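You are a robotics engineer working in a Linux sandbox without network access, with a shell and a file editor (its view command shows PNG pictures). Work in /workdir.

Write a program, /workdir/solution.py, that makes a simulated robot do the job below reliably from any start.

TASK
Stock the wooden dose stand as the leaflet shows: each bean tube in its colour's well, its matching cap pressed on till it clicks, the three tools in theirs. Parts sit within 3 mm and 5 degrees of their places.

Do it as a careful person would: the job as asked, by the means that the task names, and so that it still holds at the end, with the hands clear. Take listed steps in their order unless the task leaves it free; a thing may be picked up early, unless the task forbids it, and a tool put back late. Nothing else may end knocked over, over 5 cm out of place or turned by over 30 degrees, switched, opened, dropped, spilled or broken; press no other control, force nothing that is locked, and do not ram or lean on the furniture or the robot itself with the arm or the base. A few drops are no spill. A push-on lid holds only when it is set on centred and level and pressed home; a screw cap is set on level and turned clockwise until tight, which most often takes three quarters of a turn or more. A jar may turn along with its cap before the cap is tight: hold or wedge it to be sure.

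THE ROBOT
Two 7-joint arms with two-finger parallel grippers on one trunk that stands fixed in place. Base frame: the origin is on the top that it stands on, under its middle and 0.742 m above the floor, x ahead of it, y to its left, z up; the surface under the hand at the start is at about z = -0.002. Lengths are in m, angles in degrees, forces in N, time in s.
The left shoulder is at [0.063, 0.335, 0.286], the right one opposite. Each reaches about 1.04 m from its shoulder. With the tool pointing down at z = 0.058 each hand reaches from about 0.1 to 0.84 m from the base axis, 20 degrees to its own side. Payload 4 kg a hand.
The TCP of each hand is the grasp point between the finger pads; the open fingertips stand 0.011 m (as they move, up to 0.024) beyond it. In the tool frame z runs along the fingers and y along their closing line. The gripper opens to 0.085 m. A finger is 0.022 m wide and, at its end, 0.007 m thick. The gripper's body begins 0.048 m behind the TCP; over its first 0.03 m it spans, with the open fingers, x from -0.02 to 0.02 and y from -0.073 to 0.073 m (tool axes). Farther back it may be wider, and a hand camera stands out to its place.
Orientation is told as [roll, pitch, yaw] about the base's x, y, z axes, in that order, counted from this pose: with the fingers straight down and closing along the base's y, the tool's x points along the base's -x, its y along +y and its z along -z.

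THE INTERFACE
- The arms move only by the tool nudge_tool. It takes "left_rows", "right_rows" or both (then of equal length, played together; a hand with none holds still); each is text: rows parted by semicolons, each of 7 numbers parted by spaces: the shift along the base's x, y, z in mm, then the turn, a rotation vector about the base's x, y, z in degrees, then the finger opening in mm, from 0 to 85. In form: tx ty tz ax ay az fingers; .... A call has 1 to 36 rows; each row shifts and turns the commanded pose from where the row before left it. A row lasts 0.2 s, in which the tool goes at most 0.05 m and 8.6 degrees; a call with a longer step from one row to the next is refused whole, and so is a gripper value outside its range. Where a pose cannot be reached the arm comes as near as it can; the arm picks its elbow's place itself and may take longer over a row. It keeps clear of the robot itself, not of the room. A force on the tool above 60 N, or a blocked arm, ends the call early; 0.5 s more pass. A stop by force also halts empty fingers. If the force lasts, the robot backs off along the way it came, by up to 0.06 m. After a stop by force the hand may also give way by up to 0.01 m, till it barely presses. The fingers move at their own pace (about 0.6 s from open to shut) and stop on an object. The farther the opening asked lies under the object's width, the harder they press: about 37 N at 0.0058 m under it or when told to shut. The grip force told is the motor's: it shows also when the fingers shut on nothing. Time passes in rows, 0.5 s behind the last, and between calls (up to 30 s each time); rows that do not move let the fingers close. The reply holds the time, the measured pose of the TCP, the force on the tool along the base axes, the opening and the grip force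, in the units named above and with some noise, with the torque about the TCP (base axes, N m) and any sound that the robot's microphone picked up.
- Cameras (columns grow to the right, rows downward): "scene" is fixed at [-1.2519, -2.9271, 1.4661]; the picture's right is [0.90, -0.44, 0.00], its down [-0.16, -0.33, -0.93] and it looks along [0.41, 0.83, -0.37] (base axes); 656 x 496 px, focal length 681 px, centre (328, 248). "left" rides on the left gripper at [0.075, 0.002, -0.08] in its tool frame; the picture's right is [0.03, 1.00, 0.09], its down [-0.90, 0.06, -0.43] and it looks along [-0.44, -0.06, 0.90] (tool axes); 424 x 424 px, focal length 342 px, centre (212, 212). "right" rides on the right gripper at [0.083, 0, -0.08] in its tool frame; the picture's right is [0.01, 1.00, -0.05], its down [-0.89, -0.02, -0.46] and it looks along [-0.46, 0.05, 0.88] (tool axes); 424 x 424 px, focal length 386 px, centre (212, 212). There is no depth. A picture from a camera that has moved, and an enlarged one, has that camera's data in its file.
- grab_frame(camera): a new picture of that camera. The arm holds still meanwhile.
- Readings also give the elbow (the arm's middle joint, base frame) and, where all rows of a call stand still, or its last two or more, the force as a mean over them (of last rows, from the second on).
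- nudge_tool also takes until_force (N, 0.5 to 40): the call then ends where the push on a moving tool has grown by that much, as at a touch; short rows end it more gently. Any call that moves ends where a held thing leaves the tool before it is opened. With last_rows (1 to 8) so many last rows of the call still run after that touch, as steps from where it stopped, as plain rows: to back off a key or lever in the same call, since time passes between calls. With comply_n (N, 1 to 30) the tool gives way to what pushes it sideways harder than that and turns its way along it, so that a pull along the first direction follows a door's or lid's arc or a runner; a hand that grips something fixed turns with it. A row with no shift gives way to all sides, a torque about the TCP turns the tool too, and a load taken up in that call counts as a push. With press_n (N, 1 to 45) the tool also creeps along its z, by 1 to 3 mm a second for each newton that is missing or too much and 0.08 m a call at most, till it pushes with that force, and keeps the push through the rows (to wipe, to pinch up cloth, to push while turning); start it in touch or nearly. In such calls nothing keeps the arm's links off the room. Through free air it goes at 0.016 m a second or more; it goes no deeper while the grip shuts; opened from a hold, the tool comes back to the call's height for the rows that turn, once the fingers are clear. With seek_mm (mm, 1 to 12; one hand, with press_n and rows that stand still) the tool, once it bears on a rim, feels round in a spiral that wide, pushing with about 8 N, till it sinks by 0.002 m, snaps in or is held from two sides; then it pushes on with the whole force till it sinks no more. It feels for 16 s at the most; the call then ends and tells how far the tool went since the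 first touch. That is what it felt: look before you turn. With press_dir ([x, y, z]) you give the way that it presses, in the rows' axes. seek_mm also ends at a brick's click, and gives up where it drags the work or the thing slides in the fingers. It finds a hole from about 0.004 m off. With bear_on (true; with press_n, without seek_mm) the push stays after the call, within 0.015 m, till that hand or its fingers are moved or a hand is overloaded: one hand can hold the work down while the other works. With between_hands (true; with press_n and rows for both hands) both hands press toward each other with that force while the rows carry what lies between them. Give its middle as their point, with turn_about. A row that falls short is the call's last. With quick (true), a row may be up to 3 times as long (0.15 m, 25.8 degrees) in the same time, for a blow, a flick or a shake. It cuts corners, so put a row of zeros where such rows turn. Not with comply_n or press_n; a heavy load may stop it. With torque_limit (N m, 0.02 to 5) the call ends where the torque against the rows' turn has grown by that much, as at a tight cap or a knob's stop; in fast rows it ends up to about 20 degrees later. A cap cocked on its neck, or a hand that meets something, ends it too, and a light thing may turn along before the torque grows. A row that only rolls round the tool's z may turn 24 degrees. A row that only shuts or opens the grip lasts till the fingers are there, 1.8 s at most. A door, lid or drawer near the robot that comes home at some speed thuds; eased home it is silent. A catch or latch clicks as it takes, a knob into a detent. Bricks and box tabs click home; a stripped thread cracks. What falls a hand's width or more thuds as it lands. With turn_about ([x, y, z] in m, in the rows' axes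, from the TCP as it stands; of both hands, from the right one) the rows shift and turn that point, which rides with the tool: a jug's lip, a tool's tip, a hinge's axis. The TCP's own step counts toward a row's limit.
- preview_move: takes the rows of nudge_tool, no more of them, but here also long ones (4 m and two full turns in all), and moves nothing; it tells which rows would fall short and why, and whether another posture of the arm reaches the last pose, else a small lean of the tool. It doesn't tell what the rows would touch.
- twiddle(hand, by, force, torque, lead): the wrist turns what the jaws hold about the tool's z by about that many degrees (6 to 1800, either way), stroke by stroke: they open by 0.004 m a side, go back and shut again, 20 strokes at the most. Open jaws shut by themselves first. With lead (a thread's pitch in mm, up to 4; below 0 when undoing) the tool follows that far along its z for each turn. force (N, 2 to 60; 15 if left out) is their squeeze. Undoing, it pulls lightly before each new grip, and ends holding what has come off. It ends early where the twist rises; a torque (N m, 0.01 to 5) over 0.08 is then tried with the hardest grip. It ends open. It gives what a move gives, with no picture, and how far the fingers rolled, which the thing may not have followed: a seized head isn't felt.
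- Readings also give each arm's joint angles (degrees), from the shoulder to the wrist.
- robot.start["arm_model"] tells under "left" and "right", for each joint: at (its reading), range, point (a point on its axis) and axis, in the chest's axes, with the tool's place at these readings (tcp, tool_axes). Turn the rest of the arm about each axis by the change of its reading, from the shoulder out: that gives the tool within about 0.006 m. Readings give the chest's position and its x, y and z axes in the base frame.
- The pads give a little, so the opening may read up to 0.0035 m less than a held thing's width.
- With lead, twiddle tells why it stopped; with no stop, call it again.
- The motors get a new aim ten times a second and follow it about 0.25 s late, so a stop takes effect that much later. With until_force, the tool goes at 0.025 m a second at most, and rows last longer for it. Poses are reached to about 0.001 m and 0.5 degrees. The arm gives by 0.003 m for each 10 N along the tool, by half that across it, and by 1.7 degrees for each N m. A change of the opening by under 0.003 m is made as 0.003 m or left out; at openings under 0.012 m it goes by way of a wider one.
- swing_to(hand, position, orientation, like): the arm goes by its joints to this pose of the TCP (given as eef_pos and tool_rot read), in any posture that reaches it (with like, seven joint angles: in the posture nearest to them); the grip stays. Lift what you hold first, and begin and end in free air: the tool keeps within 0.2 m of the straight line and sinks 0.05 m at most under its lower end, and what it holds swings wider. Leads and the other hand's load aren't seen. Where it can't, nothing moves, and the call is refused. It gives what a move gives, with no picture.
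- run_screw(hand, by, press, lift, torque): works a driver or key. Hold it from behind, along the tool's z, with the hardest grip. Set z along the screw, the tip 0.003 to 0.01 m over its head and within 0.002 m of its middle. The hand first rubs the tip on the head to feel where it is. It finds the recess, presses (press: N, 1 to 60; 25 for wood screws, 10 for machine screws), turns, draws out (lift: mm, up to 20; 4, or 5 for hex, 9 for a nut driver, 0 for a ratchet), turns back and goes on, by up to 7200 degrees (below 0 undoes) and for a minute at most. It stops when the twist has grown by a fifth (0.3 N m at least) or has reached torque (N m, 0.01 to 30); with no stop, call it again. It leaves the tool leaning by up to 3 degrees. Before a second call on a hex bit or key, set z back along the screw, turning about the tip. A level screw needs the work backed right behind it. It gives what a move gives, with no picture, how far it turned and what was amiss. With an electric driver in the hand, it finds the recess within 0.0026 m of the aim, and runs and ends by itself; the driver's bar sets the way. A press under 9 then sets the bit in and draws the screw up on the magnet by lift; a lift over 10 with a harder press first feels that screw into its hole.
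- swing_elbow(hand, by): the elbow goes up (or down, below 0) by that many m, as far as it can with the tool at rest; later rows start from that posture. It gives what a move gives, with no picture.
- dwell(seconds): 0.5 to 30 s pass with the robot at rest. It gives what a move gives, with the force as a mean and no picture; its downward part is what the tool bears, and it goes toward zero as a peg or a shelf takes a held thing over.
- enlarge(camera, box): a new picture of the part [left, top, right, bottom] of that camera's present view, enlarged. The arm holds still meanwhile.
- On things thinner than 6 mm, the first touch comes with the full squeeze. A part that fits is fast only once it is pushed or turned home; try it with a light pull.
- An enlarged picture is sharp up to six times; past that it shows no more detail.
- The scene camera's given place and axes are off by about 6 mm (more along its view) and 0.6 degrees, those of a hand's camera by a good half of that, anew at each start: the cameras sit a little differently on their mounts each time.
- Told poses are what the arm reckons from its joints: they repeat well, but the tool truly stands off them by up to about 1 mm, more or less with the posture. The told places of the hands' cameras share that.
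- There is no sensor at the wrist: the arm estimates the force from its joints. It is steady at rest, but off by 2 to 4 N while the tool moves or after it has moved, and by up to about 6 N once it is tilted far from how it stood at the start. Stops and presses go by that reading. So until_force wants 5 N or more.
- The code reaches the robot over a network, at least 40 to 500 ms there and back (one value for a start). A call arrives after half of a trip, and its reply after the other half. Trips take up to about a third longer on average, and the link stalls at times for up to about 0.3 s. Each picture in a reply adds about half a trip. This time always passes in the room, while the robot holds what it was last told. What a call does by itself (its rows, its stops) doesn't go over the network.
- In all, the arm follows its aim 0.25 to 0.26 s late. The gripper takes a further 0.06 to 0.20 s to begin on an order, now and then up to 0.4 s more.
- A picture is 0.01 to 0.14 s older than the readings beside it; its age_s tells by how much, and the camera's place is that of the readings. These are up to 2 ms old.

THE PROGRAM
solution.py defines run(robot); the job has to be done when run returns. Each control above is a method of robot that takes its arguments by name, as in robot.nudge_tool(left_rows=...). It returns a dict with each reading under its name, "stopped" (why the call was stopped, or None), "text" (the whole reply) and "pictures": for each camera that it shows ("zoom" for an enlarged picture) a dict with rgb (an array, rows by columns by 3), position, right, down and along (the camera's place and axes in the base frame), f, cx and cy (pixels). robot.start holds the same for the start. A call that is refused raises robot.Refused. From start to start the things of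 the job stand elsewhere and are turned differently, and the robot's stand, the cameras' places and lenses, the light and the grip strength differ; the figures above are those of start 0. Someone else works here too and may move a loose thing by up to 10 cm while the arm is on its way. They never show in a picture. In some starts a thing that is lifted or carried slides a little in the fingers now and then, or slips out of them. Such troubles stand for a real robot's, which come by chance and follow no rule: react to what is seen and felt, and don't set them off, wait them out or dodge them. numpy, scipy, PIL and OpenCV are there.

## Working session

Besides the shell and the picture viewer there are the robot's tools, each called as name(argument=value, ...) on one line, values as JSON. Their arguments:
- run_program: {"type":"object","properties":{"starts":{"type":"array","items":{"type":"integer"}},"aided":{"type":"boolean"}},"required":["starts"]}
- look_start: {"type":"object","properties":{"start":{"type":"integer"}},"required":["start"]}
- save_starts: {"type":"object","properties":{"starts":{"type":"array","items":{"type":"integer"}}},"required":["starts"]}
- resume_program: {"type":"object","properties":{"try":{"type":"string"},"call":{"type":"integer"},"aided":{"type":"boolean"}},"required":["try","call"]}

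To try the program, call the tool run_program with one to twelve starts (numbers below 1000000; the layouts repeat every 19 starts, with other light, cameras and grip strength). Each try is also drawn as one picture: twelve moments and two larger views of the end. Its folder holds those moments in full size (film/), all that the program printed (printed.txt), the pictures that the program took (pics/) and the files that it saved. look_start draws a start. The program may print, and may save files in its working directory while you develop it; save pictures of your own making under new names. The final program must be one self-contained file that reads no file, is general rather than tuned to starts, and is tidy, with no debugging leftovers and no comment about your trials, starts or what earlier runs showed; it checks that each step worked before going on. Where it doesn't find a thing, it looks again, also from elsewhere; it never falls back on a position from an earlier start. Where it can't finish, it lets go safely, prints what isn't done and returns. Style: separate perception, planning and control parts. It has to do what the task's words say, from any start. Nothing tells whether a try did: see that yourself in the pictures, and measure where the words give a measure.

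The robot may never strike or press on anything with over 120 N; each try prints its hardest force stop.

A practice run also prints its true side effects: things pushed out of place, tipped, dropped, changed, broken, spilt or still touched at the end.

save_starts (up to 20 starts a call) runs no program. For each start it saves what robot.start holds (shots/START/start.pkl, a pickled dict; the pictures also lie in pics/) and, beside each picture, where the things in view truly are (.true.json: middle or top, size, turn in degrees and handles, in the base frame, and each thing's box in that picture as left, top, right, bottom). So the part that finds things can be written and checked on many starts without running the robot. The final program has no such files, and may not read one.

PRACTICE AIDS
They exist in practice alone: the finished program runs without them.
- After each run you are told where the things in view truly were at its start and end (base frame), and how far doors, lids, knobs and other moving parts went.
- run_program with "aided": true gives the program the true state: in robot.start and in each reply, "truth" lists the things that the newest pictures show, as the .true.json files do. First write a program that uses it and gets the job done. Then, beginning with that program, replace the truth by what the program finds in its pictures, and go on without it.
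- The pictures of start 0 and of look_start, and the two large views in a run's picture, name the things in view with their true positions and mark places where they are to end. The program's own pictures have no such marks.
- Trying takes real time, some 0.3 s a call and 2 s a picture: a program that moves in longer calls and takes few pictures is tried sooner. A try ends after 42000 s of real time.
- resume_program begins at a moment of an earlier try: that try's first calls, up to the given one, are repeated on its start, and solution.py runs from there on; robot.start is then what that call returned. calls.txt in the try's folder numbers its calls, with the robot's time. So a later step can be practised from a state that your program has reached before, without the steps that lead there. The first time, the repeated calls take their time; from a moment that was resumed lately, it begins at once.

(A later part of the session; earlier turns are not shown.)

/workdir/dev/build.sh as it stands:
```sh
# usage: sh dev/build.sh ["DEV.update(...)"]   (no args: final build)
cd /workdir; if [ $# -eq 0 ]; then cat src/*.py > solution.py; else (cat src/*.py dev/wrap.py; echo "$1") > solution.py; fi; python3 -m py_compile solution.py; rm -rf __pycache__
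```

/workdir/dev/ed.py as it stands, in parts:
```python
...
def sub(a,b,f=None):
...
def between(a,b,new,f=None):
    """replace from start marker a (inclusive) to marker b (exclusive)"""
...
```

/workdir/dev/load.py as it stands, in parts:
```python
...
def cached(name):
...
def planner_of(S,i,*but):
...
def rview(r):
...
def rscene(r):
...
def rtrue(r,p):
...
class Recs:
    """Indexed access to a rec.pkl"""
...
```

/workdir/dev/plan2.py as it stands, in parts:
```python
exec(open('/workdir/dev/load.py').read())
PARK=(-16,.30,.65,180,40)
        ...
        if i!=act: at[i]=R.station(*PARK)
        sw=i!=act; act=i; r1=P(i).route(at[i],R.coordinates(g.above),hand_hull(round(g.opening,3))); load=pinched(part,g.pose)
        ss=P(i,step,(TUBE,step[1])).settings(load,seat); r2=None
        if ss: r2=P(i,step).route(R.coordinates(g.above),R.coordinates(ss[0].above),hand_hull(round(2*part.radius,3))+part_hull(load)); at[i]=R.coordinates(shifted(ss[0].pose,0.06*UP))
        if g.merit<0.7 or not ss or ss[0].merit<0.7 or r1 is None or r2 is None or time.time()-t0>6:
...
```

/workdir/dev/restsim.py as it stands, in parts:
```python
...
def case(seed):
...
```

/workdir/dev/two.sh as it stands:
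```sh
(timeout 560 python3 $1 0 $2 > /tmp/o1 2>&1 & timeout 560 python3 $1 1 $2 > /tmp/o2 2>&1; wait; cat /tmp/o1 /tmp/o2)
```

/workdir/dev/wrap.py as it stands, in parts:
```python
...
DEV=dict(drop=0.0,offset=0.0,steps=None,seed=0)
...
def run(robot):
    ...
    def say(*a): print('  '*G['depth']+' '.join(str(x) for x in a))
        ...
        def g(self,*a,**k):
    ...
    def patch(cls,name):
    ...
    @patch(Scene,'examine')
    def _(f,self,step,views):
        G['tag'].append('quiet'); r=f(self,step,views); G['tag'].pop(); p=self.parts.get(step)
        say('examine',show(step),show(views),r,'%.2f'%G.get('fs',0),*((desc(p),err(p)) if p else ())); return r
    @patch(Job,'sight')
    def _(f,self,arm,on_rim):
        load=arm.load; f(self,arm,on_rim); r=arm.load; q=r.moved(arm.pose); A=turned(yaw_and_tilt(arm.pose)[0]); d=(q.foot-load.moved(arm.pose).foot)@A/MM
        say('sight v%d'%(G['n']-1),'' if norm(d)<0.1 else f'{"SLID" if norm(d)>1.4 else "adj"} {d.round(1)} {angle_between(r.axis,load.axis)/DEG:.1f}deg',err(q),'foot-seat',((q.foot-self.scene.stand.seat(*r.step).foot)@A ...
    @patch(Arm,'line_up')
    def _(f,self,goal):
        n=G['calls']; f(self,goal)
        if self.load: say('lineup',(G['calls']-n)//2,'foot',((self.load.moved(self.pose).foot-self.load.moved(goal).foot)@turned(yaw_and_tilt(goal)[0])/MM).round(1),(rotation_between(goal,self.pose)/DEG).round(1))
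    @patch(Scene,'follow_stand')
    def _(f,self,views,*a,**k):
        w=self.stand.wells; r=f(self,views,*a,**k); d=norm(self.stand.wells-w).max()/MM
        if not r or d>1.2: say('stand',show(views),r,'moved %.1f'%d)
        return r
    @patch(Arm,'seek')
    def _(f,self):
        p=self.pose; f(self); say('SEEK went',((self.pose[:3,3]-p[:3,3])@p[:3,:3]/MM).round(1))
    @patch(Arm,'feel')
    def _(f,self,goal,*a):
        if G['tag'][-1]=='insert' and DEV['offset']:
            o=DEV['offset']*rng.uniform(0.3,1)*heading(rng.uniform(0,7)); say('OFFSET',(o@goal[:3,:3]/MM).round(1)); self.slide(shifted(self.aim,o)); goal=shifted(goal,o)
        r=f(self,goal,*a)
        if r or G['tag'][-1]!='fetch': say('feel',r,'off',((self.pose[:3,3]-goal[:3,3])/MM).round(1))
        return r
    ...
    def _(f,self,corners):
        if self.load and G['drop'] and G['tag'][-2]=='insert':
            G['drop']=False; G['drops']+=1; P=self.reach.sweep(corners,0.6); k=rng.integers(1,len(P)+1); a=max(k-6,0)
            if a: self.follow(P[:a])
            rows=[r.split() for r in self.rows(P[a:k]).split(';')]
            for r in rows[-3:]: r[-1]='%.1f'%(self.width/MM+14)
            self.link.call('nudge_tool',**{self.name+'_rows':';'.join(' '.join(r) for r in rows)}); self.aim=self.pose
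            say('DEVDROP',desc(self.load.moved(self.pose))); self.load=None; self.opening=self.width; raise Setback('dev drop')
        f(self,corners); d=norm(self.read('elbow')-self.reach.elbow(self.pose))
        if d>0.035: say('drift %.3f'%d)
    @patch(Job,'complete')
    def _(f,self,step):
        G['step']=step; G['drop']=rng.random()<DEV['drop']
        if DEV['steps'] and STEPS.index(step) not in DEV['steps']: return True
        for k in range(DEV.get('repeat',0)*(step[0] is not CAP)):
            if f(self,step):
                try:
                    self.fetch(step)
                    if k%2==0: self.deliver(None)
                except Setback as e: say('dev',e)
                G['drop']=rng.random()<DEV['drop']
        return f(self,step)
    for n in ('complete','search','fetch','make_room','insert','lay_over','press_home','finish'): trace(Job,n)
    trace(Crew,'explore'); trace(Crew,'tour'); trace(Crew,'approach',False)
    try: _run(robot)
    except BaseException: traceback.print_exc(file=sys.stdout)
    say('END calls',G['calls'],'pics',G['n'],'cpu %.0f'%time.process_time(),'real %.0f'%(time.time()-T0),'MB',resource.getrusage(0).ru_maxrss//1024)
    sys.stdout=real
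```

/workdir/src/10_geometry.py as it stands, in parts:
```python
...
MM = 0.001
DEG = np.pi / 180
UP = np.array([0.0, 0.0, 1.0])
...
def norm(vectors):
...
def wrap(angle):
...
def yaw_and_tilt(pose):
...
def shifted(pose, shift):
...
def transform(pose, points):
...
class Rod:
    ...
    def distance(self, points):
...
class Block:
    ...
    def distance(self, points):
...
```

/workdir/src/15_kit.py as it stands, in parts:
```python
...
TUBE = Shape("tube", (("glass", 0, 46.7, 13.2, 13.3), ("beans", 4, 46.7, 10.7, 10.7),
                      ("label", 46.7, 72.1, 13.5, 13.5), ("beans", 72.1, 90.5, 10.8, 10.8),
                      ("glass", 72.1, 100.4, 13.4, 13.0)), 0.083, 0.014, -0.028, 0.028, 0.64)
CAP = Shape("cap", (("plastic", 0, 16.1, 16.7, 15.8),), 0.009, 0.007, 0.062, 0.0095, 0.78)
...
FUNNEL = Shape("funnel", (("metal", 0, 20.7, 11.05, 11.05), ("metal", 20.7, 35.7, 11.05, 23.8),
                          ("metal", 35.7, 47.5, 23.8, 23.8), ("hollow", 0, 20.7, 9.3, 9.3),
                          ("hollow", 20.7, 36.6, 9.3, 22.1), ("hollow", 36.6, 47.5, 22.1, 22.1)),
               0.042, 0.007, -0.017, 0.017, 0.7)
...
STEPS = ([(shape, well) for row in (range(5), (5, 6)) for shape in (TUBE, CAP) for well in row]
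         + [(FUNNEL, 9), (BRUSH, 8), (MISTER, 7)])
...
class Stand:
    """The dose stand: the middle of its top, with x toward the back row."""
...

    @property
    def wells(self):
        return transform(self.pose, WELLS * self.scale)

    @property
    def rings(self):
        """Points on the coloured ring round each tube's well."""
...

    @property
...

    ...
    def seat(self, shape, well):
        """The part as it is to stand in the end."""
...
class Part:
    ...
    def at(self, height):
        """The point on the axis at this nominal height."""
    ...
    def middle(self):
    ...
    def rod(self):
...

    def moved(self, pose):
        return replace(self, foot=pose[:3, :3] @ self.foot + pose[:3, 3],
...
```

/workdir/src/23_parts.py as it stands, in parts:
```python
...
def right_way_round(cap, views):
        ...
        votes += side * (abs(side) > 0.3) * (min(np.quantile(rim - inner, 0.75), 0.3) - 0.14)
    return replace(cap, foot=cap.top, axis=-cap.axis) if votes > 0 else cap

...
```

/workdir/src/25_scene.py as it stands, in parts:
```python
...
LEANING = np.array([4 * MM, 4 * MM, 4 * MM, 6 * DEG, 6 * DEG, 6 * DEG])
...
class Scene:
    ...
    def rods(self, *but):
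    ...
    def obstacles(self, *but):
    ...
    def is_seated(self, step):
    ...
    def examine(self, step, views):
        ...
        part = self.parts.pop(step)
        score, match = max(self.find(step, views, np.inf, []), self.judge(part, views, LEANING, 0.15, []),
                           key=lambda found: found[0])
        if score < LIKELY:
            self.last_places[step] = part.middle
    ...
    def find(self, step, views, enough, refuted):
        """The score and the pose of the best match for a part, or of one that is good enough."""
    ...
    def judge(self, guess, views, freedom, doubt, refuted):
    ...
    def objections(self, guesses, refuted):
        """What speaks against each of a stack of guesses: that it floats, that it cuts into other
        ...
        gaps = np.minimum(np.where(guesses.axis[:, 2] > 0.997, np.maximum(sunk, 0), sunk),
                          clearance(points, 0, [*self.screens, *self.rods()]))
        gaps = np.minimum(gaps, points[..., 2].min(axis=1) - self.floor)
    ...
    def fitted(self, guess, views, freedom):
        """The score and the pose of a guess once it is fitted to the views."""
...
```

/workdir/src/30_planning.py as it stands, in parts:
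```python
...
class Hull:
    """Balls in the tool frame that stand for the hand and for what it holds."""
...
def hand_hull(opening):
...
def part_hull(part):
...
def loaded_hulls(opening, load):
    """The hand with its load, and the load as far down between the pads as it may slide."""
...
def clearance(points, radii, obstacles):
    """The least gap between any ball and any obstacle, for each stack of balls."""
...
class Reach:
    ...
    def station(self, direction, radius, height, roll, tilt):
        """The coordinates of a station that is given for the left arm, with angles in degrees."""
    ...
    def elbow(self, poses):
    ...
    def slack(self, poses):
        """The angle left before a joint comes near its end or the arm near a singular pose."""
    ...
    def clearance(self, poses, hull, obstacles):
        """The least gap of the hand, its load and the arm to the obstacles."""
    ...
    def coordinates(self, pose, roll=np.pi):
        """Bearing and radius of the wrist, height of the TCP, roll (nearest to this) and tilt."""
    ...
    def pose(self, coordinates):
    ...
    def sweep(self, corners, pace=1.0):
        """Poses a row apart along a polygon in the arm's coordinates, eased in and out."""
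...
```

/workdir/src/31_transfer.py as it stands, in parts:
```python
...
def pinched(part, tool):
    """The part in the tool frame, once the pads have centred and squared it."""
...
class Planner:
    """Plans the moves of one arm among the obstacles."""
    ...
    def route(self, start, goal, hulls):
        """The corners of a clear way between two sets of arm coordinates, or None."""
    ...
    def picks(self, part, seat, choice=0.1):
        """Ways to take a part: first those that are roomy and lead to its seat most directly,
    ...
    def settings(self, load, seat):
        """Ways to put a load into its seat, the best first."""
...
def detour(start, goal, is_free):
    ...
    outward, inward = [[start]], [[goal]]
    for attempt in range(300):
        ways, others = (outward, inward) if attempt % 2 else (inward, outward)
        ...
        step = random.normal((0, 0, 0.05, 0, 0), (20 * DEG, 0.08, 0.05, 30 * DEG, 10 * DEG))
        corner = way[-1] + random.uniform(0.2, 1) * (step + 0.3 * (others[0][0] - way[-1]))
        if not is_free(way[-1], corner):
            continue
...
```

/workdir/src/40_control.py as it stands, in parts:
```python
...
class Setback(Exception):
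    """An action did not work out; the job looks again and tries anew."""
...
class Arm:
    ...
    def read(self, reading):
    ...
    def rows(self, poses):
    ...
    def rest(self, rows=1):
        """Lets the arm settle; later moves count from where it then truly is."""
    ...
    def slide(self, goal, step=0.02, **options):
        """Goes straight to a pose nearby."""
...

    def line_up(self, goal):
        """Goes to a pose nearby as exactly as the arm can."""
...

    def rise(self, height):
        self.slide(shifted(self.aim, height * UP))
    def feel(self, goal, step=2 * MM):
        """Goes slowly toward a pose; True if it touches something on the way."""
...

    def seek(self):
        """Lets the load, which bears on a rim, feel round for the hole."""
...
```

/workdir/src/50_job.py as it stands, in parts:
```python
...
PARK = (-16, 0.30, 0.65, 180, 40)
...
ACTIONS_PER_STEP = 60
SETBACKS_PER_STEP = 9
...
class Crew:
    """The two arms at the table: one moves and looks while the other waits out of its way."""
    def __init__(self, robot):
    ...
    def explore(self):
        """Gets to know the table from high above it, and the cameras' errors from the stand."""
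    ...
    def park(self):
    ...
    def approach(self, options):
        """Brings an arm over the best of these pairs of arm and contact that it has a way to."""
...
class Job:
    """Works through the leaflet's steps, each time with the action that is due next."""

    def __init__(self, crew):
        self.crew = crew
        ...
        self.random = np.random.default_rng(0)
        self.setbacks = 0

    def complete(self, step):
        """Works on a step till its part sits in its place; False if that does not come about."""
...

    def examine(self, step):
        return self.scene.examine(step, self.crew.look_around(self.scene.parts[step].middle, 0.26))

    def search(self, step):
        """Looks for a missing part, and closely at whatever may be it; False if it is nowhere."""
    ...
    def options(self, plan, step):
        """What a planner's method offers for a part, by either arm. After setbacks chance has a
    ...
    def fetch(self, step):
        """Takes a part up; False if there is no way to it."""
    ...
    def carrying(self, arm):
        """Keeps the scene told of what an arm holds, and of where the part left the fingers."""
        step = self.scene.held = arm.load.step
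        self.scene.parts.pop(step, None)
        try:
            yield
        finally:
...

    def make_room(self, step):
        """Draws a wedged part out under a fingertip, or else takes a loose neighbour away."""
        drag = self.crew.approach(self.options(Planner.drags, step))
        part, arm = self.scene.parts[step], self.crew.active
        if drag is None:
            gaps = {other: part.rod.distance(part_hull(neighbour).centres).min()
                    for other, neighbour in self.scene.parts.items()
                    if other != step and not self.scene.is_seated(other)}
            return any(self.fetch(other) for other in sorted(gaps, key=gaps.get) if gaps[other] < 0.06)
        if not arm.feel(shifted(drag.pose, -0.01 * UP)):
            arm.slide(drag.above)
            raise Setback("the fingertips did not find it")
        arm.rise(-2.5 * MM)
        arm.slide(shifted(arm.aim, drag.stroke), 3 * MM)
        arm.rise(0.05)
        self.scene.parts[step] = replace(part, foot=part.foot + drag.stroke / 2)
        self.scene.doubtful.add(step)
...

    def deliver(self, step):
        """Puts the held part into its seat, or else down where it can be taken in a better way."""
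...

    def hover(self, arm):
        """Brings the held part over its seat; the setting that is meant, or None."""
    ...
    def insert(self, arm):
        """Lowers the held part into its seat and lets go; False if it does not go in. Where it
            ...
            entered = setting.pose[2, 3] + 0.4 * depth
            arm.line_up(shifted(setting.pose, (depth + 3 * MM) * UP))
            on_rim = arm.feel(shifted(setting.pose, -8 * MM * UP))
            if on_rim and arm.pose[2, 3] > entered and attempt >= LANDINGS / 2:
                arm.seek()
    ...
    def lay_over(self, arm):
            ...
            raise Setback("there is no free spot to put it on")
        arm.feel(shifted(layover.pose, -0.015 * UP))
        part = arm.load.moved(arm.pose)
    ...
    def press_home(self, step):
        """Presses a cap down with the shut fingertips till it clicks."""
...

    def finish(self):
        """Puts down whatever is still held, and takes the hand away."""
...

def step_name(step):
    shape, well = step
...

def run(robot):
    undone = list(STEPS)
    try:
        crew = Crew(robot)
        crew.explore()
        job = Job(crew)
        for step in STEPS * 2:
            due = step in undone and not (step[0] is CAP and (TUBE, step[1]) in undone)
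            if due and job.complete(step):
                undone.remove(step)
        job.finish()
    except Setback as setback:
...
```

View /workdir/dev/s.png

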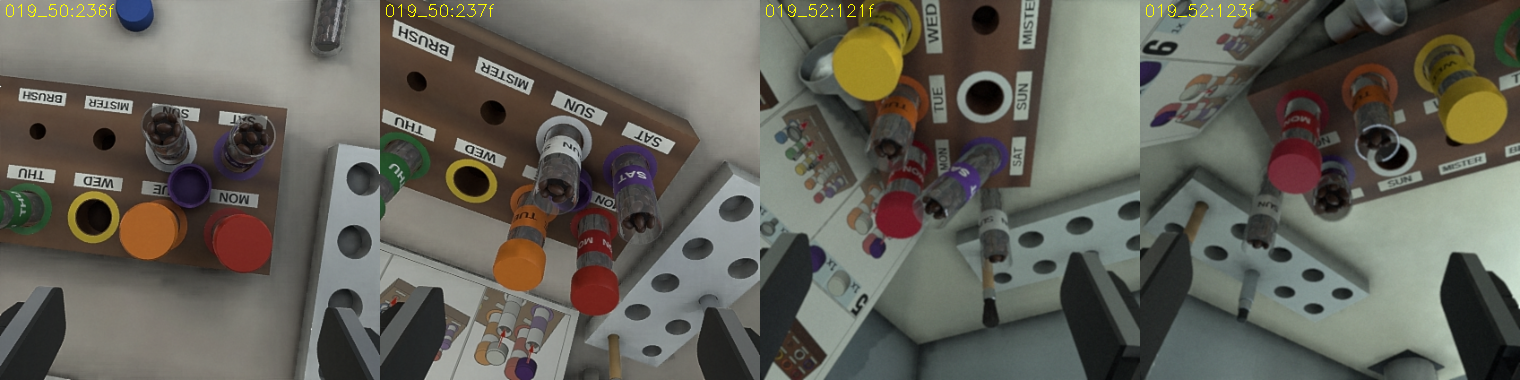

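```bash
cd /workdir && cat > /tmp/e.py <<'E'
exec(open('/workdir/dev/ed.py').read())
between('''        self.setbacks = 0

    def complete(self, step):''','''    def examine(self, step):
        return''','''        self.done = set()
        self.failures = dict.fromkeys(STEPS, 0)
        self.setbacks = 0

    def next_step(self):
        """The step that is due, or None. One that has failed gets another turn after the others."""
        due = [(shape, well) for shape, well in STEPS if (shape, well) not in self.done
               and self.failures[shape, well] < 2 and (shape is not CAP or (TUBE, well) in self.done)]
        return min(due, key=self.failures.get, default=None)

    def work(self):
        for step in itertools.islice(iter(self.next_step, None), 3 * len(STEPS)):
            self.failures[step] += not self.complete(step)
        if self.crew.active.load:
            self.deliver(False)
        self.crew.park()

    def complete(self, step):
        """Works on a step till its part sits in its place, or is free and waits for neighbours that
        had to make room for it; False if neither comes about."""
        link, scene = self.crew.link, self.scene
        link.heard_click, self.setbacks = False, 0
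        for _ in range(ACTIONS_PER_STEP):
            load, is_due = self.crew.active.load, step == self.next_step()
            try:
                if load:
                    self.deliver(load.step == step and is_due)
                    if load.step == step and not is_due:
                        return True
                elif scene.doubtful:
                    self.examine(min(scene.doubtful, key=STEPS.index))
                elif step not in scene.parts:
                    if not self.search(step):
                        break
                elif not scene.is_seated(step):
                    if not (self.fetch(step) or self.drag(step) or self.make_room(step)):
                        raise Setback("there is no way to take it")
                elif step[0] is CAP and not link.heard_click:
                    self.press_home(step)
                else:
                    self.done.add(step)
                    return True
            except Setback as setback:
                print(f"{step_name(step)}: {setback}")
                scene.doubtful |= {step} & scene.parts.keys()
                self.setbacks += 1
                if self.setbacks == SETBACKS_PER_STEP:
                    break
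        return False

''')
sub('''        self.scene.parts.pop(step, None)
        try:''','''        self.scene.parts.pop(step, None)
        self.done.discard(step)
        try:''')
between('''    def make_room(self, step):''','''        if not arm.feel(shifted(drag.pose''','''    def make_room(self, step):
        """Takes up a neighbour that is in a part's way: a loose one, or else an open tube."""
        scene = self.scene
        gaps = {other: scene.parts[step].rod.distance(part_hull(neighbour).centres).min()
                for other, neighbour in scene.parts.items()
                if other != step and (CAP, neighbour.well) not in self.done}
        near = [other for other in gaps if gaps[other] < 0.06]
        return any(map(self.fetch, sorted(near, key=lambda other: (other in self.done, gaps[other]))))

    def drag(self, step):
        """Draws a wedged part out under a fingertip; False if there is no way to do so."""
        drag = self.crew.approach(self.options(Planner.drags, step))
        if drag is None:
            return False
        part, arm = self.scene.parts[step], self.crew.active
''')
between('''    def deliver(self, step):''','''    def hover(self, arm):''','''    def deliver(self, is_due):
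        """Puts the held part into its seat, or else down where it can be taken in a better way."""
        arm = self.crew.active
        with self.carrying(arm):
            if not (is_due and self.insert(arm)):
                self.lay_over(arm)

''')
sub('''            arm.line_up(shifted(setting.pose, (depth + 3 * MM) * UP))
            on_rim = arm.feel(shifted(setting.pose, -8 * MM * UP))
''','''            on_rim = arm.land(shifted(setting.pose, (depth + 3 * MM) * UP), depth + 0.011)
''')
between('''    def line_up(self, goal):''','''    def rise(self, height):''','')
sub('''    def seek(self):''','''    def land(self, gate, depth):
        """Comes down through a pose as exactly as the arm can, and on by this depth; True as soon as
        it touches something."""
        if self.feel(gate, 5 * MM):
            return True
        for _ in range(4):
            self.rest()
            if norm(self.pose[:2, 3] - gate[:2, 3]) < 0.2 * MM:
                break
            self.slide(gate)
        return self.feel(shifted(gate, -depth * UP))

    def seek(self):''')
sub('shifted(layover.pose, -0.015 * UP)','shifted(layover.pose, -0.035 * UP)')
between('''    def finish(self):''','''def step_name(step):''','''
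''')
between('''def run(robot):''',None,'''def run(robot):
    done = set()
    try:
        crew = Crew(robot)
        crew.explore()
        Job(crew, done).work()
    except Setback as setback:
        print(f"Stopped: {setback}")
    undone = [step_name(step) for step in STEPS if step not in done]
    print("Not done: " + ", ".join(undone) if undone else "The stand is stocked.")
''')
sub('''    def __init__(self, crew):''','''    def __init__(self, crew, done):''')
sub('''        self.done = set()
''','''        self.done = done
''')
W='/workdir/dev/wrap.py'
between('''    @patch(Arm,'line_up')''','''    @patch(Scene,'follow_stand')''','',W)
sub("if G['tag'][-1]=='insert' and DEV['offset']:","if G['tag'][-1]=='insert' and DEV['offset'] and not a:",W)
sub("if r or G['tag'][-1]!='fetch': say","if r or not a: say",W)
sub("self.deliver(None)","self.deliver(False)",W)
sub("not in DEV['steps']: return True","not in DEV['steps']: self.done.add(step); return True",W)
sub("'make_room','insert','lay_over','press_home','finish')","'drag','make_room','insert','lay_over','press_home')",W)
sub("        f(self,corners); d=norm(self.read('elbow')-self.reach.elbow(self.pose))\n        if d>0.035","        f(self,corners); d=norm(self.read('elbow')-self.reach.elbow(self.pose))\n        if d>0.026",W)
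sub("    @patch(Job,'complete')","""    @patch(Arm,'raise_elbow')
    def _(f,self):
        d=norm(self.read('elbow')-self.reach.elbow(self.pose)); f(self); e=norm(self.read('elbow')-self.reach.elbow(self.pose)); G['swings']=G.get('swings',0)+1
        if d>0.03 or e>0.015: say('swing %.3f %.3f'%(d,e),self.read('joint angles').round())
    @patch(Job,'complete')""",W)
sub("'pics',G['n'],","'swings',G.get('swings'),'pics',G['n'],",W)
s=open('/workdir/dev/plan2.py').read().replace("hand_hull(round(g.opening,3)))","[hand_hull(round(g.opening,3))])").replace("hand_hull(round(2*part.radius,3))+part_hull(load)","loaded_hulls(2*part.radius,load)"); open('/workdir/dev/plan2.py','w').write(s)
s=open('/workdir/dev/sm.py').read().replace("'make_room',","'make_room','drag ','swing ',"); open('/workdir/dev/sm.py','w').write(s)
E
python3 /tmp/e.py; sed -n '/def press_home/,/def step_name/p' src/50_job.py | tail -8; sh dev/two.sh dev/plan2.py; cat > /tmp/x.py <<'E'
exec(open('/workdir/dev/load.py').read())
R=Recs('019_52')
for a,st in ((30,(TUBE,1)),(36,(TUBE,1)),(121,(TUBE,5)),(130,(TUBE,5)),(152,(TUBE,5))):
    V=[rview(r) for r in R[a:a+4]]; S=rscene(R[a]); sc,p=S.find(st,V,np.inf,[]) if S.parts.pop(st) else 0; t=rtrue(R[a+3],p); print(a,sc,p.axis.round(2),((t['centre']-p.middle)/MM).round(1))
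    S.parts[st]=p; print([[(round(c.merit,2),np.round(np.array(yaw_and_tilt(c.pose))/DEG)) for c in planner_of(S,i,st).picks(p,S.stand.seat(*st))[:1]] for i in (0,1)])
R=Recs('019_50'); S=rscene(R[241]); st=(CAP,5); p=S.parts[st]
for o in (None,(TUBE,6),(TUBE,5)):
    S.parts.pop(o,0); print(o,[[(round(c.merit,2),np.round(np.array(yaw_and_tilt(c.pose))/DEG)) for c in f(planner_of(S,i,st),p,S.stand.seat(*st))[:1]] for i in (0,1) for f in (Planner.picks,Planner.drags)])
E
python3 /tmp/x.py
```

```text
        if arm.feel(shifted(press.pose, -5 * MM * UP)) and arm.pose[2, 3] < press.pose[2, 3] + 5 * MM:
            arm.press_till_click()
        arm.rise(0.04)
        if not self.crew.link.heard_click:
            raise Setback("it did not click")


def step_name(step):
/009_0.pkl
  total 16
009_12.pkl
   funnel 9 [0.58 0.16] L m 1.22 [-132.   -0.] set 1.24 4 None 0.4+4.7s
  total 20
009_16.pkl
   tube 3 [0.21 0.36] R m 0.37 [-228.  -12.] set 1.26 2 3 2.8+0.4s
  total 17
/009_5.pkl
  total 12
/013_0.pkl
  total 15
014_21.pkl
  total 21
014_32.pkl
  total 13
014_34.pkl
  total 18
009_11.pkl
  total 15
009_14.pkl
  total 18
/009_4.pkl
  total 12
/009_6.pkl
  total 12
014_20.pkl
  total 13
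014_28.pkl
  total 18
014_33.pkl
  total 18
30 0.9621685683298643 [0.12 0.4  0.91] [-0.4 -0.1 -0.7]
[[(np.float64(0.33), array([ 73., -12.]))], [(np.float64(0.34), array([-107.,   12.]))]]
36 0.9537477565472531 [0.13 0.4  0.91] [-0.4  0.  -0.7]
[[(np.float64(0.33), array([ 73., -12.]))], [(np.float64(0.34), array([-107.,   12.]))]]
121 0.6067936588502297 [-0.25  0.36 -0.9 ] [ -6.    7.  -17.3]
[[(np.float64(-1.32), array([-235.,   12.]))], [(np.float64(-1.34), array([-55., -12.]))]]
130 0.8797167255721922 [ 0.29 -0.36  0.89] [-0.9 -0.  -0.2]
[[(np.float64(0.09), array([-231.,   12.]))], [(np.float64(0.07), array([-51., -12.]))]]
152 0.8896104565914011 [ 0.28 -0.37  0.89] [-1.  -0.1 -0.1]
[[(np.float64(0.06), array([-233.,   12.]))], [(np.float64(0.04), array([-53., -12.]))]]
None [[], [], [], []]
(Shape(name='tube', sections=(('glass', 0, 46.7, 13.2, 13.3), ('beans', 4, 46.7, 10.7, 10.7), ('label', 46.7, 72.1, 13.5, 13.5), ('beans', 72.1, 90.5, 10.8, 10.8), ('glass', 72.1, 100.4, 13.4, 13.0)), grip_height=0.083, grip_depth=0.014, seat_height=-0.028, seat_depth=0.028, clear_score=0.64), 6) [[], [(np.float64(-0.76), array([ 28., -45.]))], [], []]
(Shape(name='tube', sections=(('glass', 0, 46.7, 13.2, 13.3), ('beans', 4, 46.7, 10.7, 10.7), ('label', 46.7, 72.1, 13.5, 13.5), ('beans', 72.1, 90.5, 10.8, 10.8), ('glass', 72.1, 100.4, 13.4, 13.0)), grip_height=0.083, grip_depth=0.014, seat_height=-0.028, seat_depth=0.028, clear_score=0.64), 5) [[(np.float64(-1.54), array([  0., -45.]))], [(np.float64(-0.58), array([ 28., -36.]))], [(np.float64(-1.54), array([  0., -45.]))], [(np.float64(-0.34), array([-32., -36.]))]]
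```

```bash
cd /workdir && cat > /tmp/e.py <<'E'
exec(open('/workdir/dev/ed.py').read())
sub('''        score, match = max(self.find(step, views, np.inf, []), self.judge(part, views, LEANING, 0.15, []),
                           key=lambda found: found[0])
''','''        matches = [self.judge(guess, views, LEANING, 0.15, []) for guess in (part, part.flipped)]
        score, match = max(self.find(step, views, np.inf, []), *matches, key=lambda found: found[0])
''')
sub('''    def moved(self, pose):''','''    @property
    def flipped(self):
        """The part the other way round, with its first cue in the same place."""
        return replace(self, foot=self.at(2 * self.shape.cue_height), axis=-self.axis)

    def moved(self, pose):''')
sub("return replace(cap, foot=cap.top, axis=-cap.axis) if votes > 0 else cap","return cap.flipped if votes > 0 else cap")
E
python3 /tmp/e.py; cat > /tmp/x.py <<'E'
exec(open('/workdir/dev/load.py').read())
R=Recs('019_52'); a=121; st=(TUBE,5)
V=[rview(r) for r in R[a:a+4]]; S=rscene(R[a]); print(S.examine(st,V)); p=S.parts[st]; t=rtrue(R[a+3],p); print(a,p.axis.round(2),((t['centre']-p.middle)/MM).round(1))
S=cached('009_12'); st=(FUNNEL,9)
for s in STEPS[:14]: S.parts[s]=S.stand.seat(*s)
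p=S.parts.pop(st); seat=S.stand.seat(*st); P=planner_of(S,0); g=P.picks(p,seat)[0]; load=pinched(p,g.pose); ss=P.settings(load,seat); R=S.R[0]; H=loaded_hulls(2*p.radius,load)
U=[DEG,MM,MM,DEG,DEG]; a=R.coordinates(g.above); print((a/U).round(),[(R.coordinates(s.above)/U).round() for s in ss[:1]],len(ss))
b=R.coordinates(ss[0].above)
for h in (0.1,0.2,0.25):
    W=R.sweep([a,np.r_[a[:2],h,a[3:]],np.r_[b[:2],h,b[3:]],b]); print(h,(R.slack(W)/DEG).round().min(),[(R.clearance(W,x,P.obstacles)/MM).round().astype(int) for x in H])
E
python3 /tmp/x.py
```

```text
True
121 [-0.25  0.36 -0.9 ] [ -6.    7.  -17.3]
[-18. 543.  87. 246.  -0.] [array([-70., 511., 108., 238.,   0.])] 38
0.1 36.0 [array([ 12,  12,  -2, -37, -44, -34, -33, -13,   9,  34,  22,  -6, -12,   3,  11,  16,  20]), array([ 29,  29,  31,  -8, -40, -40, -21,   1,  25,  51,  22,  -6, -10,  -1,  -1,   3,   7])]
0.2 38.0 [array([ 12,  12,  12,  12,   1, -10,  -1,   7,  17,  37,  48,  50,  50,  36,  35,  39,  49,  40,  33,  22,  20]), array([28, 25, 22, 21, 29, -2, -8, 10, 29, 45, 48, 50, 42, 23, 23, 28, 41, 35, 25, 21,  7])]
0.25 36.0 [array([12, 12, 12, 12, 12, 16,  8, 24, 38, 41, 43, 46, 48, 50, 52, 53, 54, 55, 56, 47, 34, 22, 20]), array([28, 25, 22, 19, 18, 27,  9, 17, 35, 41, 43, 46, 48, 50, 52, 53, 54, 55, 56, 39, 29, 21,  7])]
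```

```bash
cd /workdir && cat >> /tmp/x.py <<'E'
_d=detour
def detour(s,g,f):
    L=[]
    def ff(*c): r=f(*c); L.append((r,c)); return r
    r=_d(s,g,ff); print(len(L),sum(x[0] for x in L),r); 
    for ok,c in L[-12:]:
        W=R.sweep(c,0.5); print(ok,(np.array(c)/U).round().tolist(),(R.slack(W).min()/DEG).round(),[(R.clearance(W,x,P.obstacles).min()/MM).round(1) for x in H])
print(P.route(a,b,H))
R=Recs('019_52'); a=121; st=(TUBE,5)
V=[rview(r) for r in R[a:a+4]]; S=rscene(R[a]); p=S.parts.pop(st); t=rtrue(R[a+3],p)
for g in (p,p.flipped):
    sc,q=S.fitted(g,V,LEANING); print(sc,S.objections(q[None],[]),((t['centre']-g.middle)/MM).round(1),((t['centre']-q.middle)/MM).round(1),q.axis)
E
python3 /tmp/x.py | tail -16
```

```text
546 74 None
False [[-62.0, 619.0, 243.0, 252.0, -15.0], [-15.0, 521.0, 109.0, 254.0, -3.0]] 24.0 [np.float64(-30.7), np.float64(-29.2)]
False [[-62.0, 619.0, 243.0, 252.0, -15.0], [-17.0, 521.0, 154.0, 242.0, -3.0]] 24.0 [np.float64(-14.0), np.float64(-13.7)]
False [[-62.0, 619.0, 243.0, 252.0, -15.0], [-19.0, 501.0, 153.0, 259.0, 0.0]] 24.0 [np.float64(-8.0), np.float64(-10.0)]
False [[-17.0, 521.0, 154.0, 242.0, -3.0], [-31.0, 487.0, 188.0, 238.0, -5.0]] 47.0 [np.float64(4.9), np.float64(11.0)]
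True [[-64.0, 420.0, 240.0, 291.0, -7.0], [-25.0, 485.0, 191.0, 283.0, -14.0]] 38.0 [np.float64(26.8), np.float64(27.8)]
False [[-25.0, 485.0, 191.0, 283.0, -14.0], [-18.0, 543.0, 87.0, 246.0, -0.0]] 39.0 [np.float64(-12.0), np.float64(-9.7)]
False [[-25.0, 485.0, 191.0, 283.0, -14.0], [-15.0, 521.0, 109.0, 254.0, -3.0]] 40.0 [np.float64(-2.5), np.float64(-5.0)]
False [[-25.0, 485.0, 191.0, 283.0, -14.0], [-17.0, 521.0, 154.0, 242.0, -3.0]] 44.0 [np.float64(5.1), np.float64(5.3)]
False [[-25.0, 485.0, 191.0, 283.0, -14.0], [-19.0, 501.0, 153.0, 259.0, 0.0]] 43.0 [np.float64(8.9), np.float64(7.8)]
False [[-18.0, 543.0, 87.0, 246.0, -0.0], [-41.0, 598.0, 60.0, 237.0, -12.0]] 39.0 [np.float64(-64.6), np.float64(-60.7)]
False [[-57.0, 605.0, 205.0, 227.0, -19.0], [-69.0, 673.0, 271.0, 219.0, -11.0]] -15.0 [np.float64(45.0), np.float64(33.4)]
False [[-18.0, 498.0, 109.0, 251.0, -1.0], [-21.0, 524.0, 116.0, 262.0, -2.0]] 37.0 [np.float64(3.3), np.float64(18.6)]
None
0.6112590380832281 [0.] [ -5.2   5.8 -18.8] [ -5.3   5.9 -18.8] [-0.24112974  0.2837131  -0.92809662]
0.7984931051675345 [0.4] [-0.9  0.7 -1.3] [-0.8  0.5 -1.1] [ 0.24570861 -0.29318859  0.92394141]
```

```bash
cd /workdir && python3 - <<'E'
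exec(open('/workdir/dev/ed.py').read())
sub("clearance(points, 0, [*self.screens, *self.rods()]))","clearance(points, 0, [*self.screens, *self.rods(*self.doubtful)]))")
E
cat > dev/mkroutes.py <<'E'
__name__='x'
exec(open('/workdir/dev/restsim.py').read())
detour=lambda *a:None
out=[]; t0=time.time(); n=0
for seed in range(int(sys.argv[1]),4000,2):
    if time.time()-t0>280: break
    S,q,seat,att,on=case(seed); rng=np.random.default_rng(seed)
    for i in (0,1):
        P=planner_of(S,i,q.step); R=S.R[i]; G=P.picks(q,seat)
        if not G: continue
        g=G[0]; a=R.coordinates(g.above); load=pinched(q,g.pose); ss=planner_of(S,i,q.step,(TUBE,q.well)).settings(load,seat)
        jobs=[(R.station(*PARK),a,[hand_hull(round(g.opening,3))])]+[(a,R.coordinates(s.above),loaded_hulls(2*q.radius,load)) for s in ss[:1]]
        for s,e,H in jobs:
            n+=1
            if P.route(s,e,H) is None: out.append((seed,i,s,e,[(h.centres,h.radii) for h in H]))
pickle.dump(out,open(f'/workdir/dev/routes{sys.argv[1]}.pkl','wb')); print(n,len(out))
E
sh dev/two.sh dev/mkroutes.py
```

```text
451 93
500 116
```

```bash
cd /workdir && cat > dev/route_t.py <<'E'
__name__='x'
exec(open('/workdir/dev/restsim.py').read())
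if len(sys.argv)>2: exec(open(sys.argv[2]).read())
L=pickle.load(open(f'/workdir/dev/routes{sys.argv[1]}.pkl','rb')); T=[]; bad=[]; rows=[]; U=[DEG,MM,MM,DEG,DEG]
for seed,i,s,e,H in L:
    S,q,seat,att,on=case(seed); P=planner_of(S,i,q.step); t0=time.time(); r=P.route(s,e,[Hull(*h) for h in H]); T.append(time.time()-t0)
    if r is None: bad.append((seed,i,len(H)))
    else: rows.append(len(P.reach.sweep(r)))
print(len(L),len(bad),bad,'t %.1f max %.1f rows %.0f'%(np.mean(T),max(T),np.mean(rows)))
E
sh dev/two.sh dev/route_t.py
```

```text
93 0 [] t 0.3 max 2.9 rows 24
116 3 [(197, 0, 2), (197, 1, 2), (307, 0, 2)] t 0.4 max 4.7 rows 24
```

```bash
cd /workdir && python3 - <<'E'
exec(open('/workdir/dev/ed.py').read())
sub("for attempt in range(300):","for attempt in range(600):")
sub('''        corner = way[-1] + random.uniform(0.2, 1) * (step + 0.3 * (others[0][0] - way[-1]))
''','''        step = (step + 0.3 * (others[0][0] - way[-1])) * (random.random(5) < 0.6)
        corner = way[-1] + random.uniform(0.2, 1) * step
''')
E
sh dev/two.sh dev/route_t.py; cat > /tmp/x.py <<'E'
__name__='x'
exec(open('/workdir/dev/restsim.py').read())
S=cached('009_12'); st=(FUNNEL,9)
for s in STEPS[:14]: S.parts[s]=S.stand.seat(*s)
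p=S.parts.pop(st); seat=S.stand.seat(*st); P=planner_of(S,0); g=P.picks(p,seat)[0]; load=pinched(p,g.pose); ss=P.settings(load,seat); R=S.R[0]; H=loaded_hulls(2*p.radius,load)
U=[DEG,MM,MM,DEG,DEG]; a=R.coordinates(g.above); b=R.coordinates(ss[0].above); print((np.array(P.route(a,b,H))/U).round())
for seed,i,s,e,H in pickle.load(open('/workdir/dev/routes1.pkl','rb')):
    if seed in (197,307) and len(H)==2:
        S,q,seat,att,on=case(seed); P=planner_of(S,i,q.step); print(seed,q.shape.name,att,q.middle.round(2),(s/U).round(),(e/U).round(),[(P.reach.clearance(P.reach.pose(np.array([s,e])),Hull(*h),P.obstacles)/MM).round() for h in H])
E
python3 /tmp/x.py
```

```text
93 1 [(14, 0, 1)] t 0.5 max 12.9 rows 24
116 0 [] t 0.6 max 9.6 rows 25
[[-18. 543.  87. 246.  -0.]
 [-17. 484. 155. 240.  -1.]
 [-41. 413. 269. 202.  -1.]
 [-70. 569. 164. 225. -10.]
 [-70. 511. 108. 238.   0.]]
197 brush lie [ 0.32 -0.07  0.04] [-41. 633. 100.  36.  36.] [-99. 516. 164. 117. -53.] [array([-0., 25.]), array([-0.,  9.])]
197 brush lie [ 0.32 -0.07  0.04] [ 27. 533. 100. 328.  36.] [ 88. 449. 164. 218. -53.] [array([-0., 31.]), array([-0.,  4.])]
307 mister lie [0.4  0.17 0.05] [-10. 541. 105.  28.  36.] [-88. 336. 141. 106. -54.] [array([-1., 21.]), array([-1., 10.])]
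```

```bash
cd /workdir && cat > /tmp/x.py <<'E'
__name__='x'
exec(open('/workdir/dev/restsim.py').read())
for seed,i,s,e,H in pickle.load(open('/workdir/dev/routes1.pkl','rb')):
    if seed in (197,307) and len(H)==2:
        S,q,seat,att,on=case(seed); P=planner_of(S,i,q.step); h=Hull(*H[0])
        for c in (s,e):
            X=transform(P.reach.pose(c),h.centres); D=np.array([o.distance(X)-h.radii for o in P.obstacles]); j,k=np.unravel_index(D.argmin(),D.shape); print(seed,j,type(P.obstacles[j]).__name__,(h.centres[k]/MM).round(),X[k].round(3),D.min().round(4),P.reach.clearance(P.reach.pose(c),h,P.obstacles).round(4))
E
python3 /tmp/x.py
```

```text
197 15 Rod [34.  6. 51.] [ 0.297 -0.062  0.078] -0.0004 -0.0004
197 37 Rod [  -0.   -0. -275.] [ 0.007 -0.172  0.33 ] 0.0249 0.0249
197 15 Rod [34.  6. 51.] [ 0.297 -0.062  0.078] -0.0004 -0.0004
197 28 Rod [49. -3. 69.] [ 0.236 -0.104  0.083] 0.031 0.031
307 13 Rod [20.  8. 39.] [0.38  0.178 0.085] -0.001 -0.001
307 26 Rod [12. 23. 17.] [0.31  0.096 0.121] 0.0212 0.0212
```

```bash
cd /workdir && sh dev/build.sh "DEV.update(drop=.15,limit=3300)" && df -h . | tail -1
```

```text
/dev/vda        252G  6.1G   76G   8% /
```

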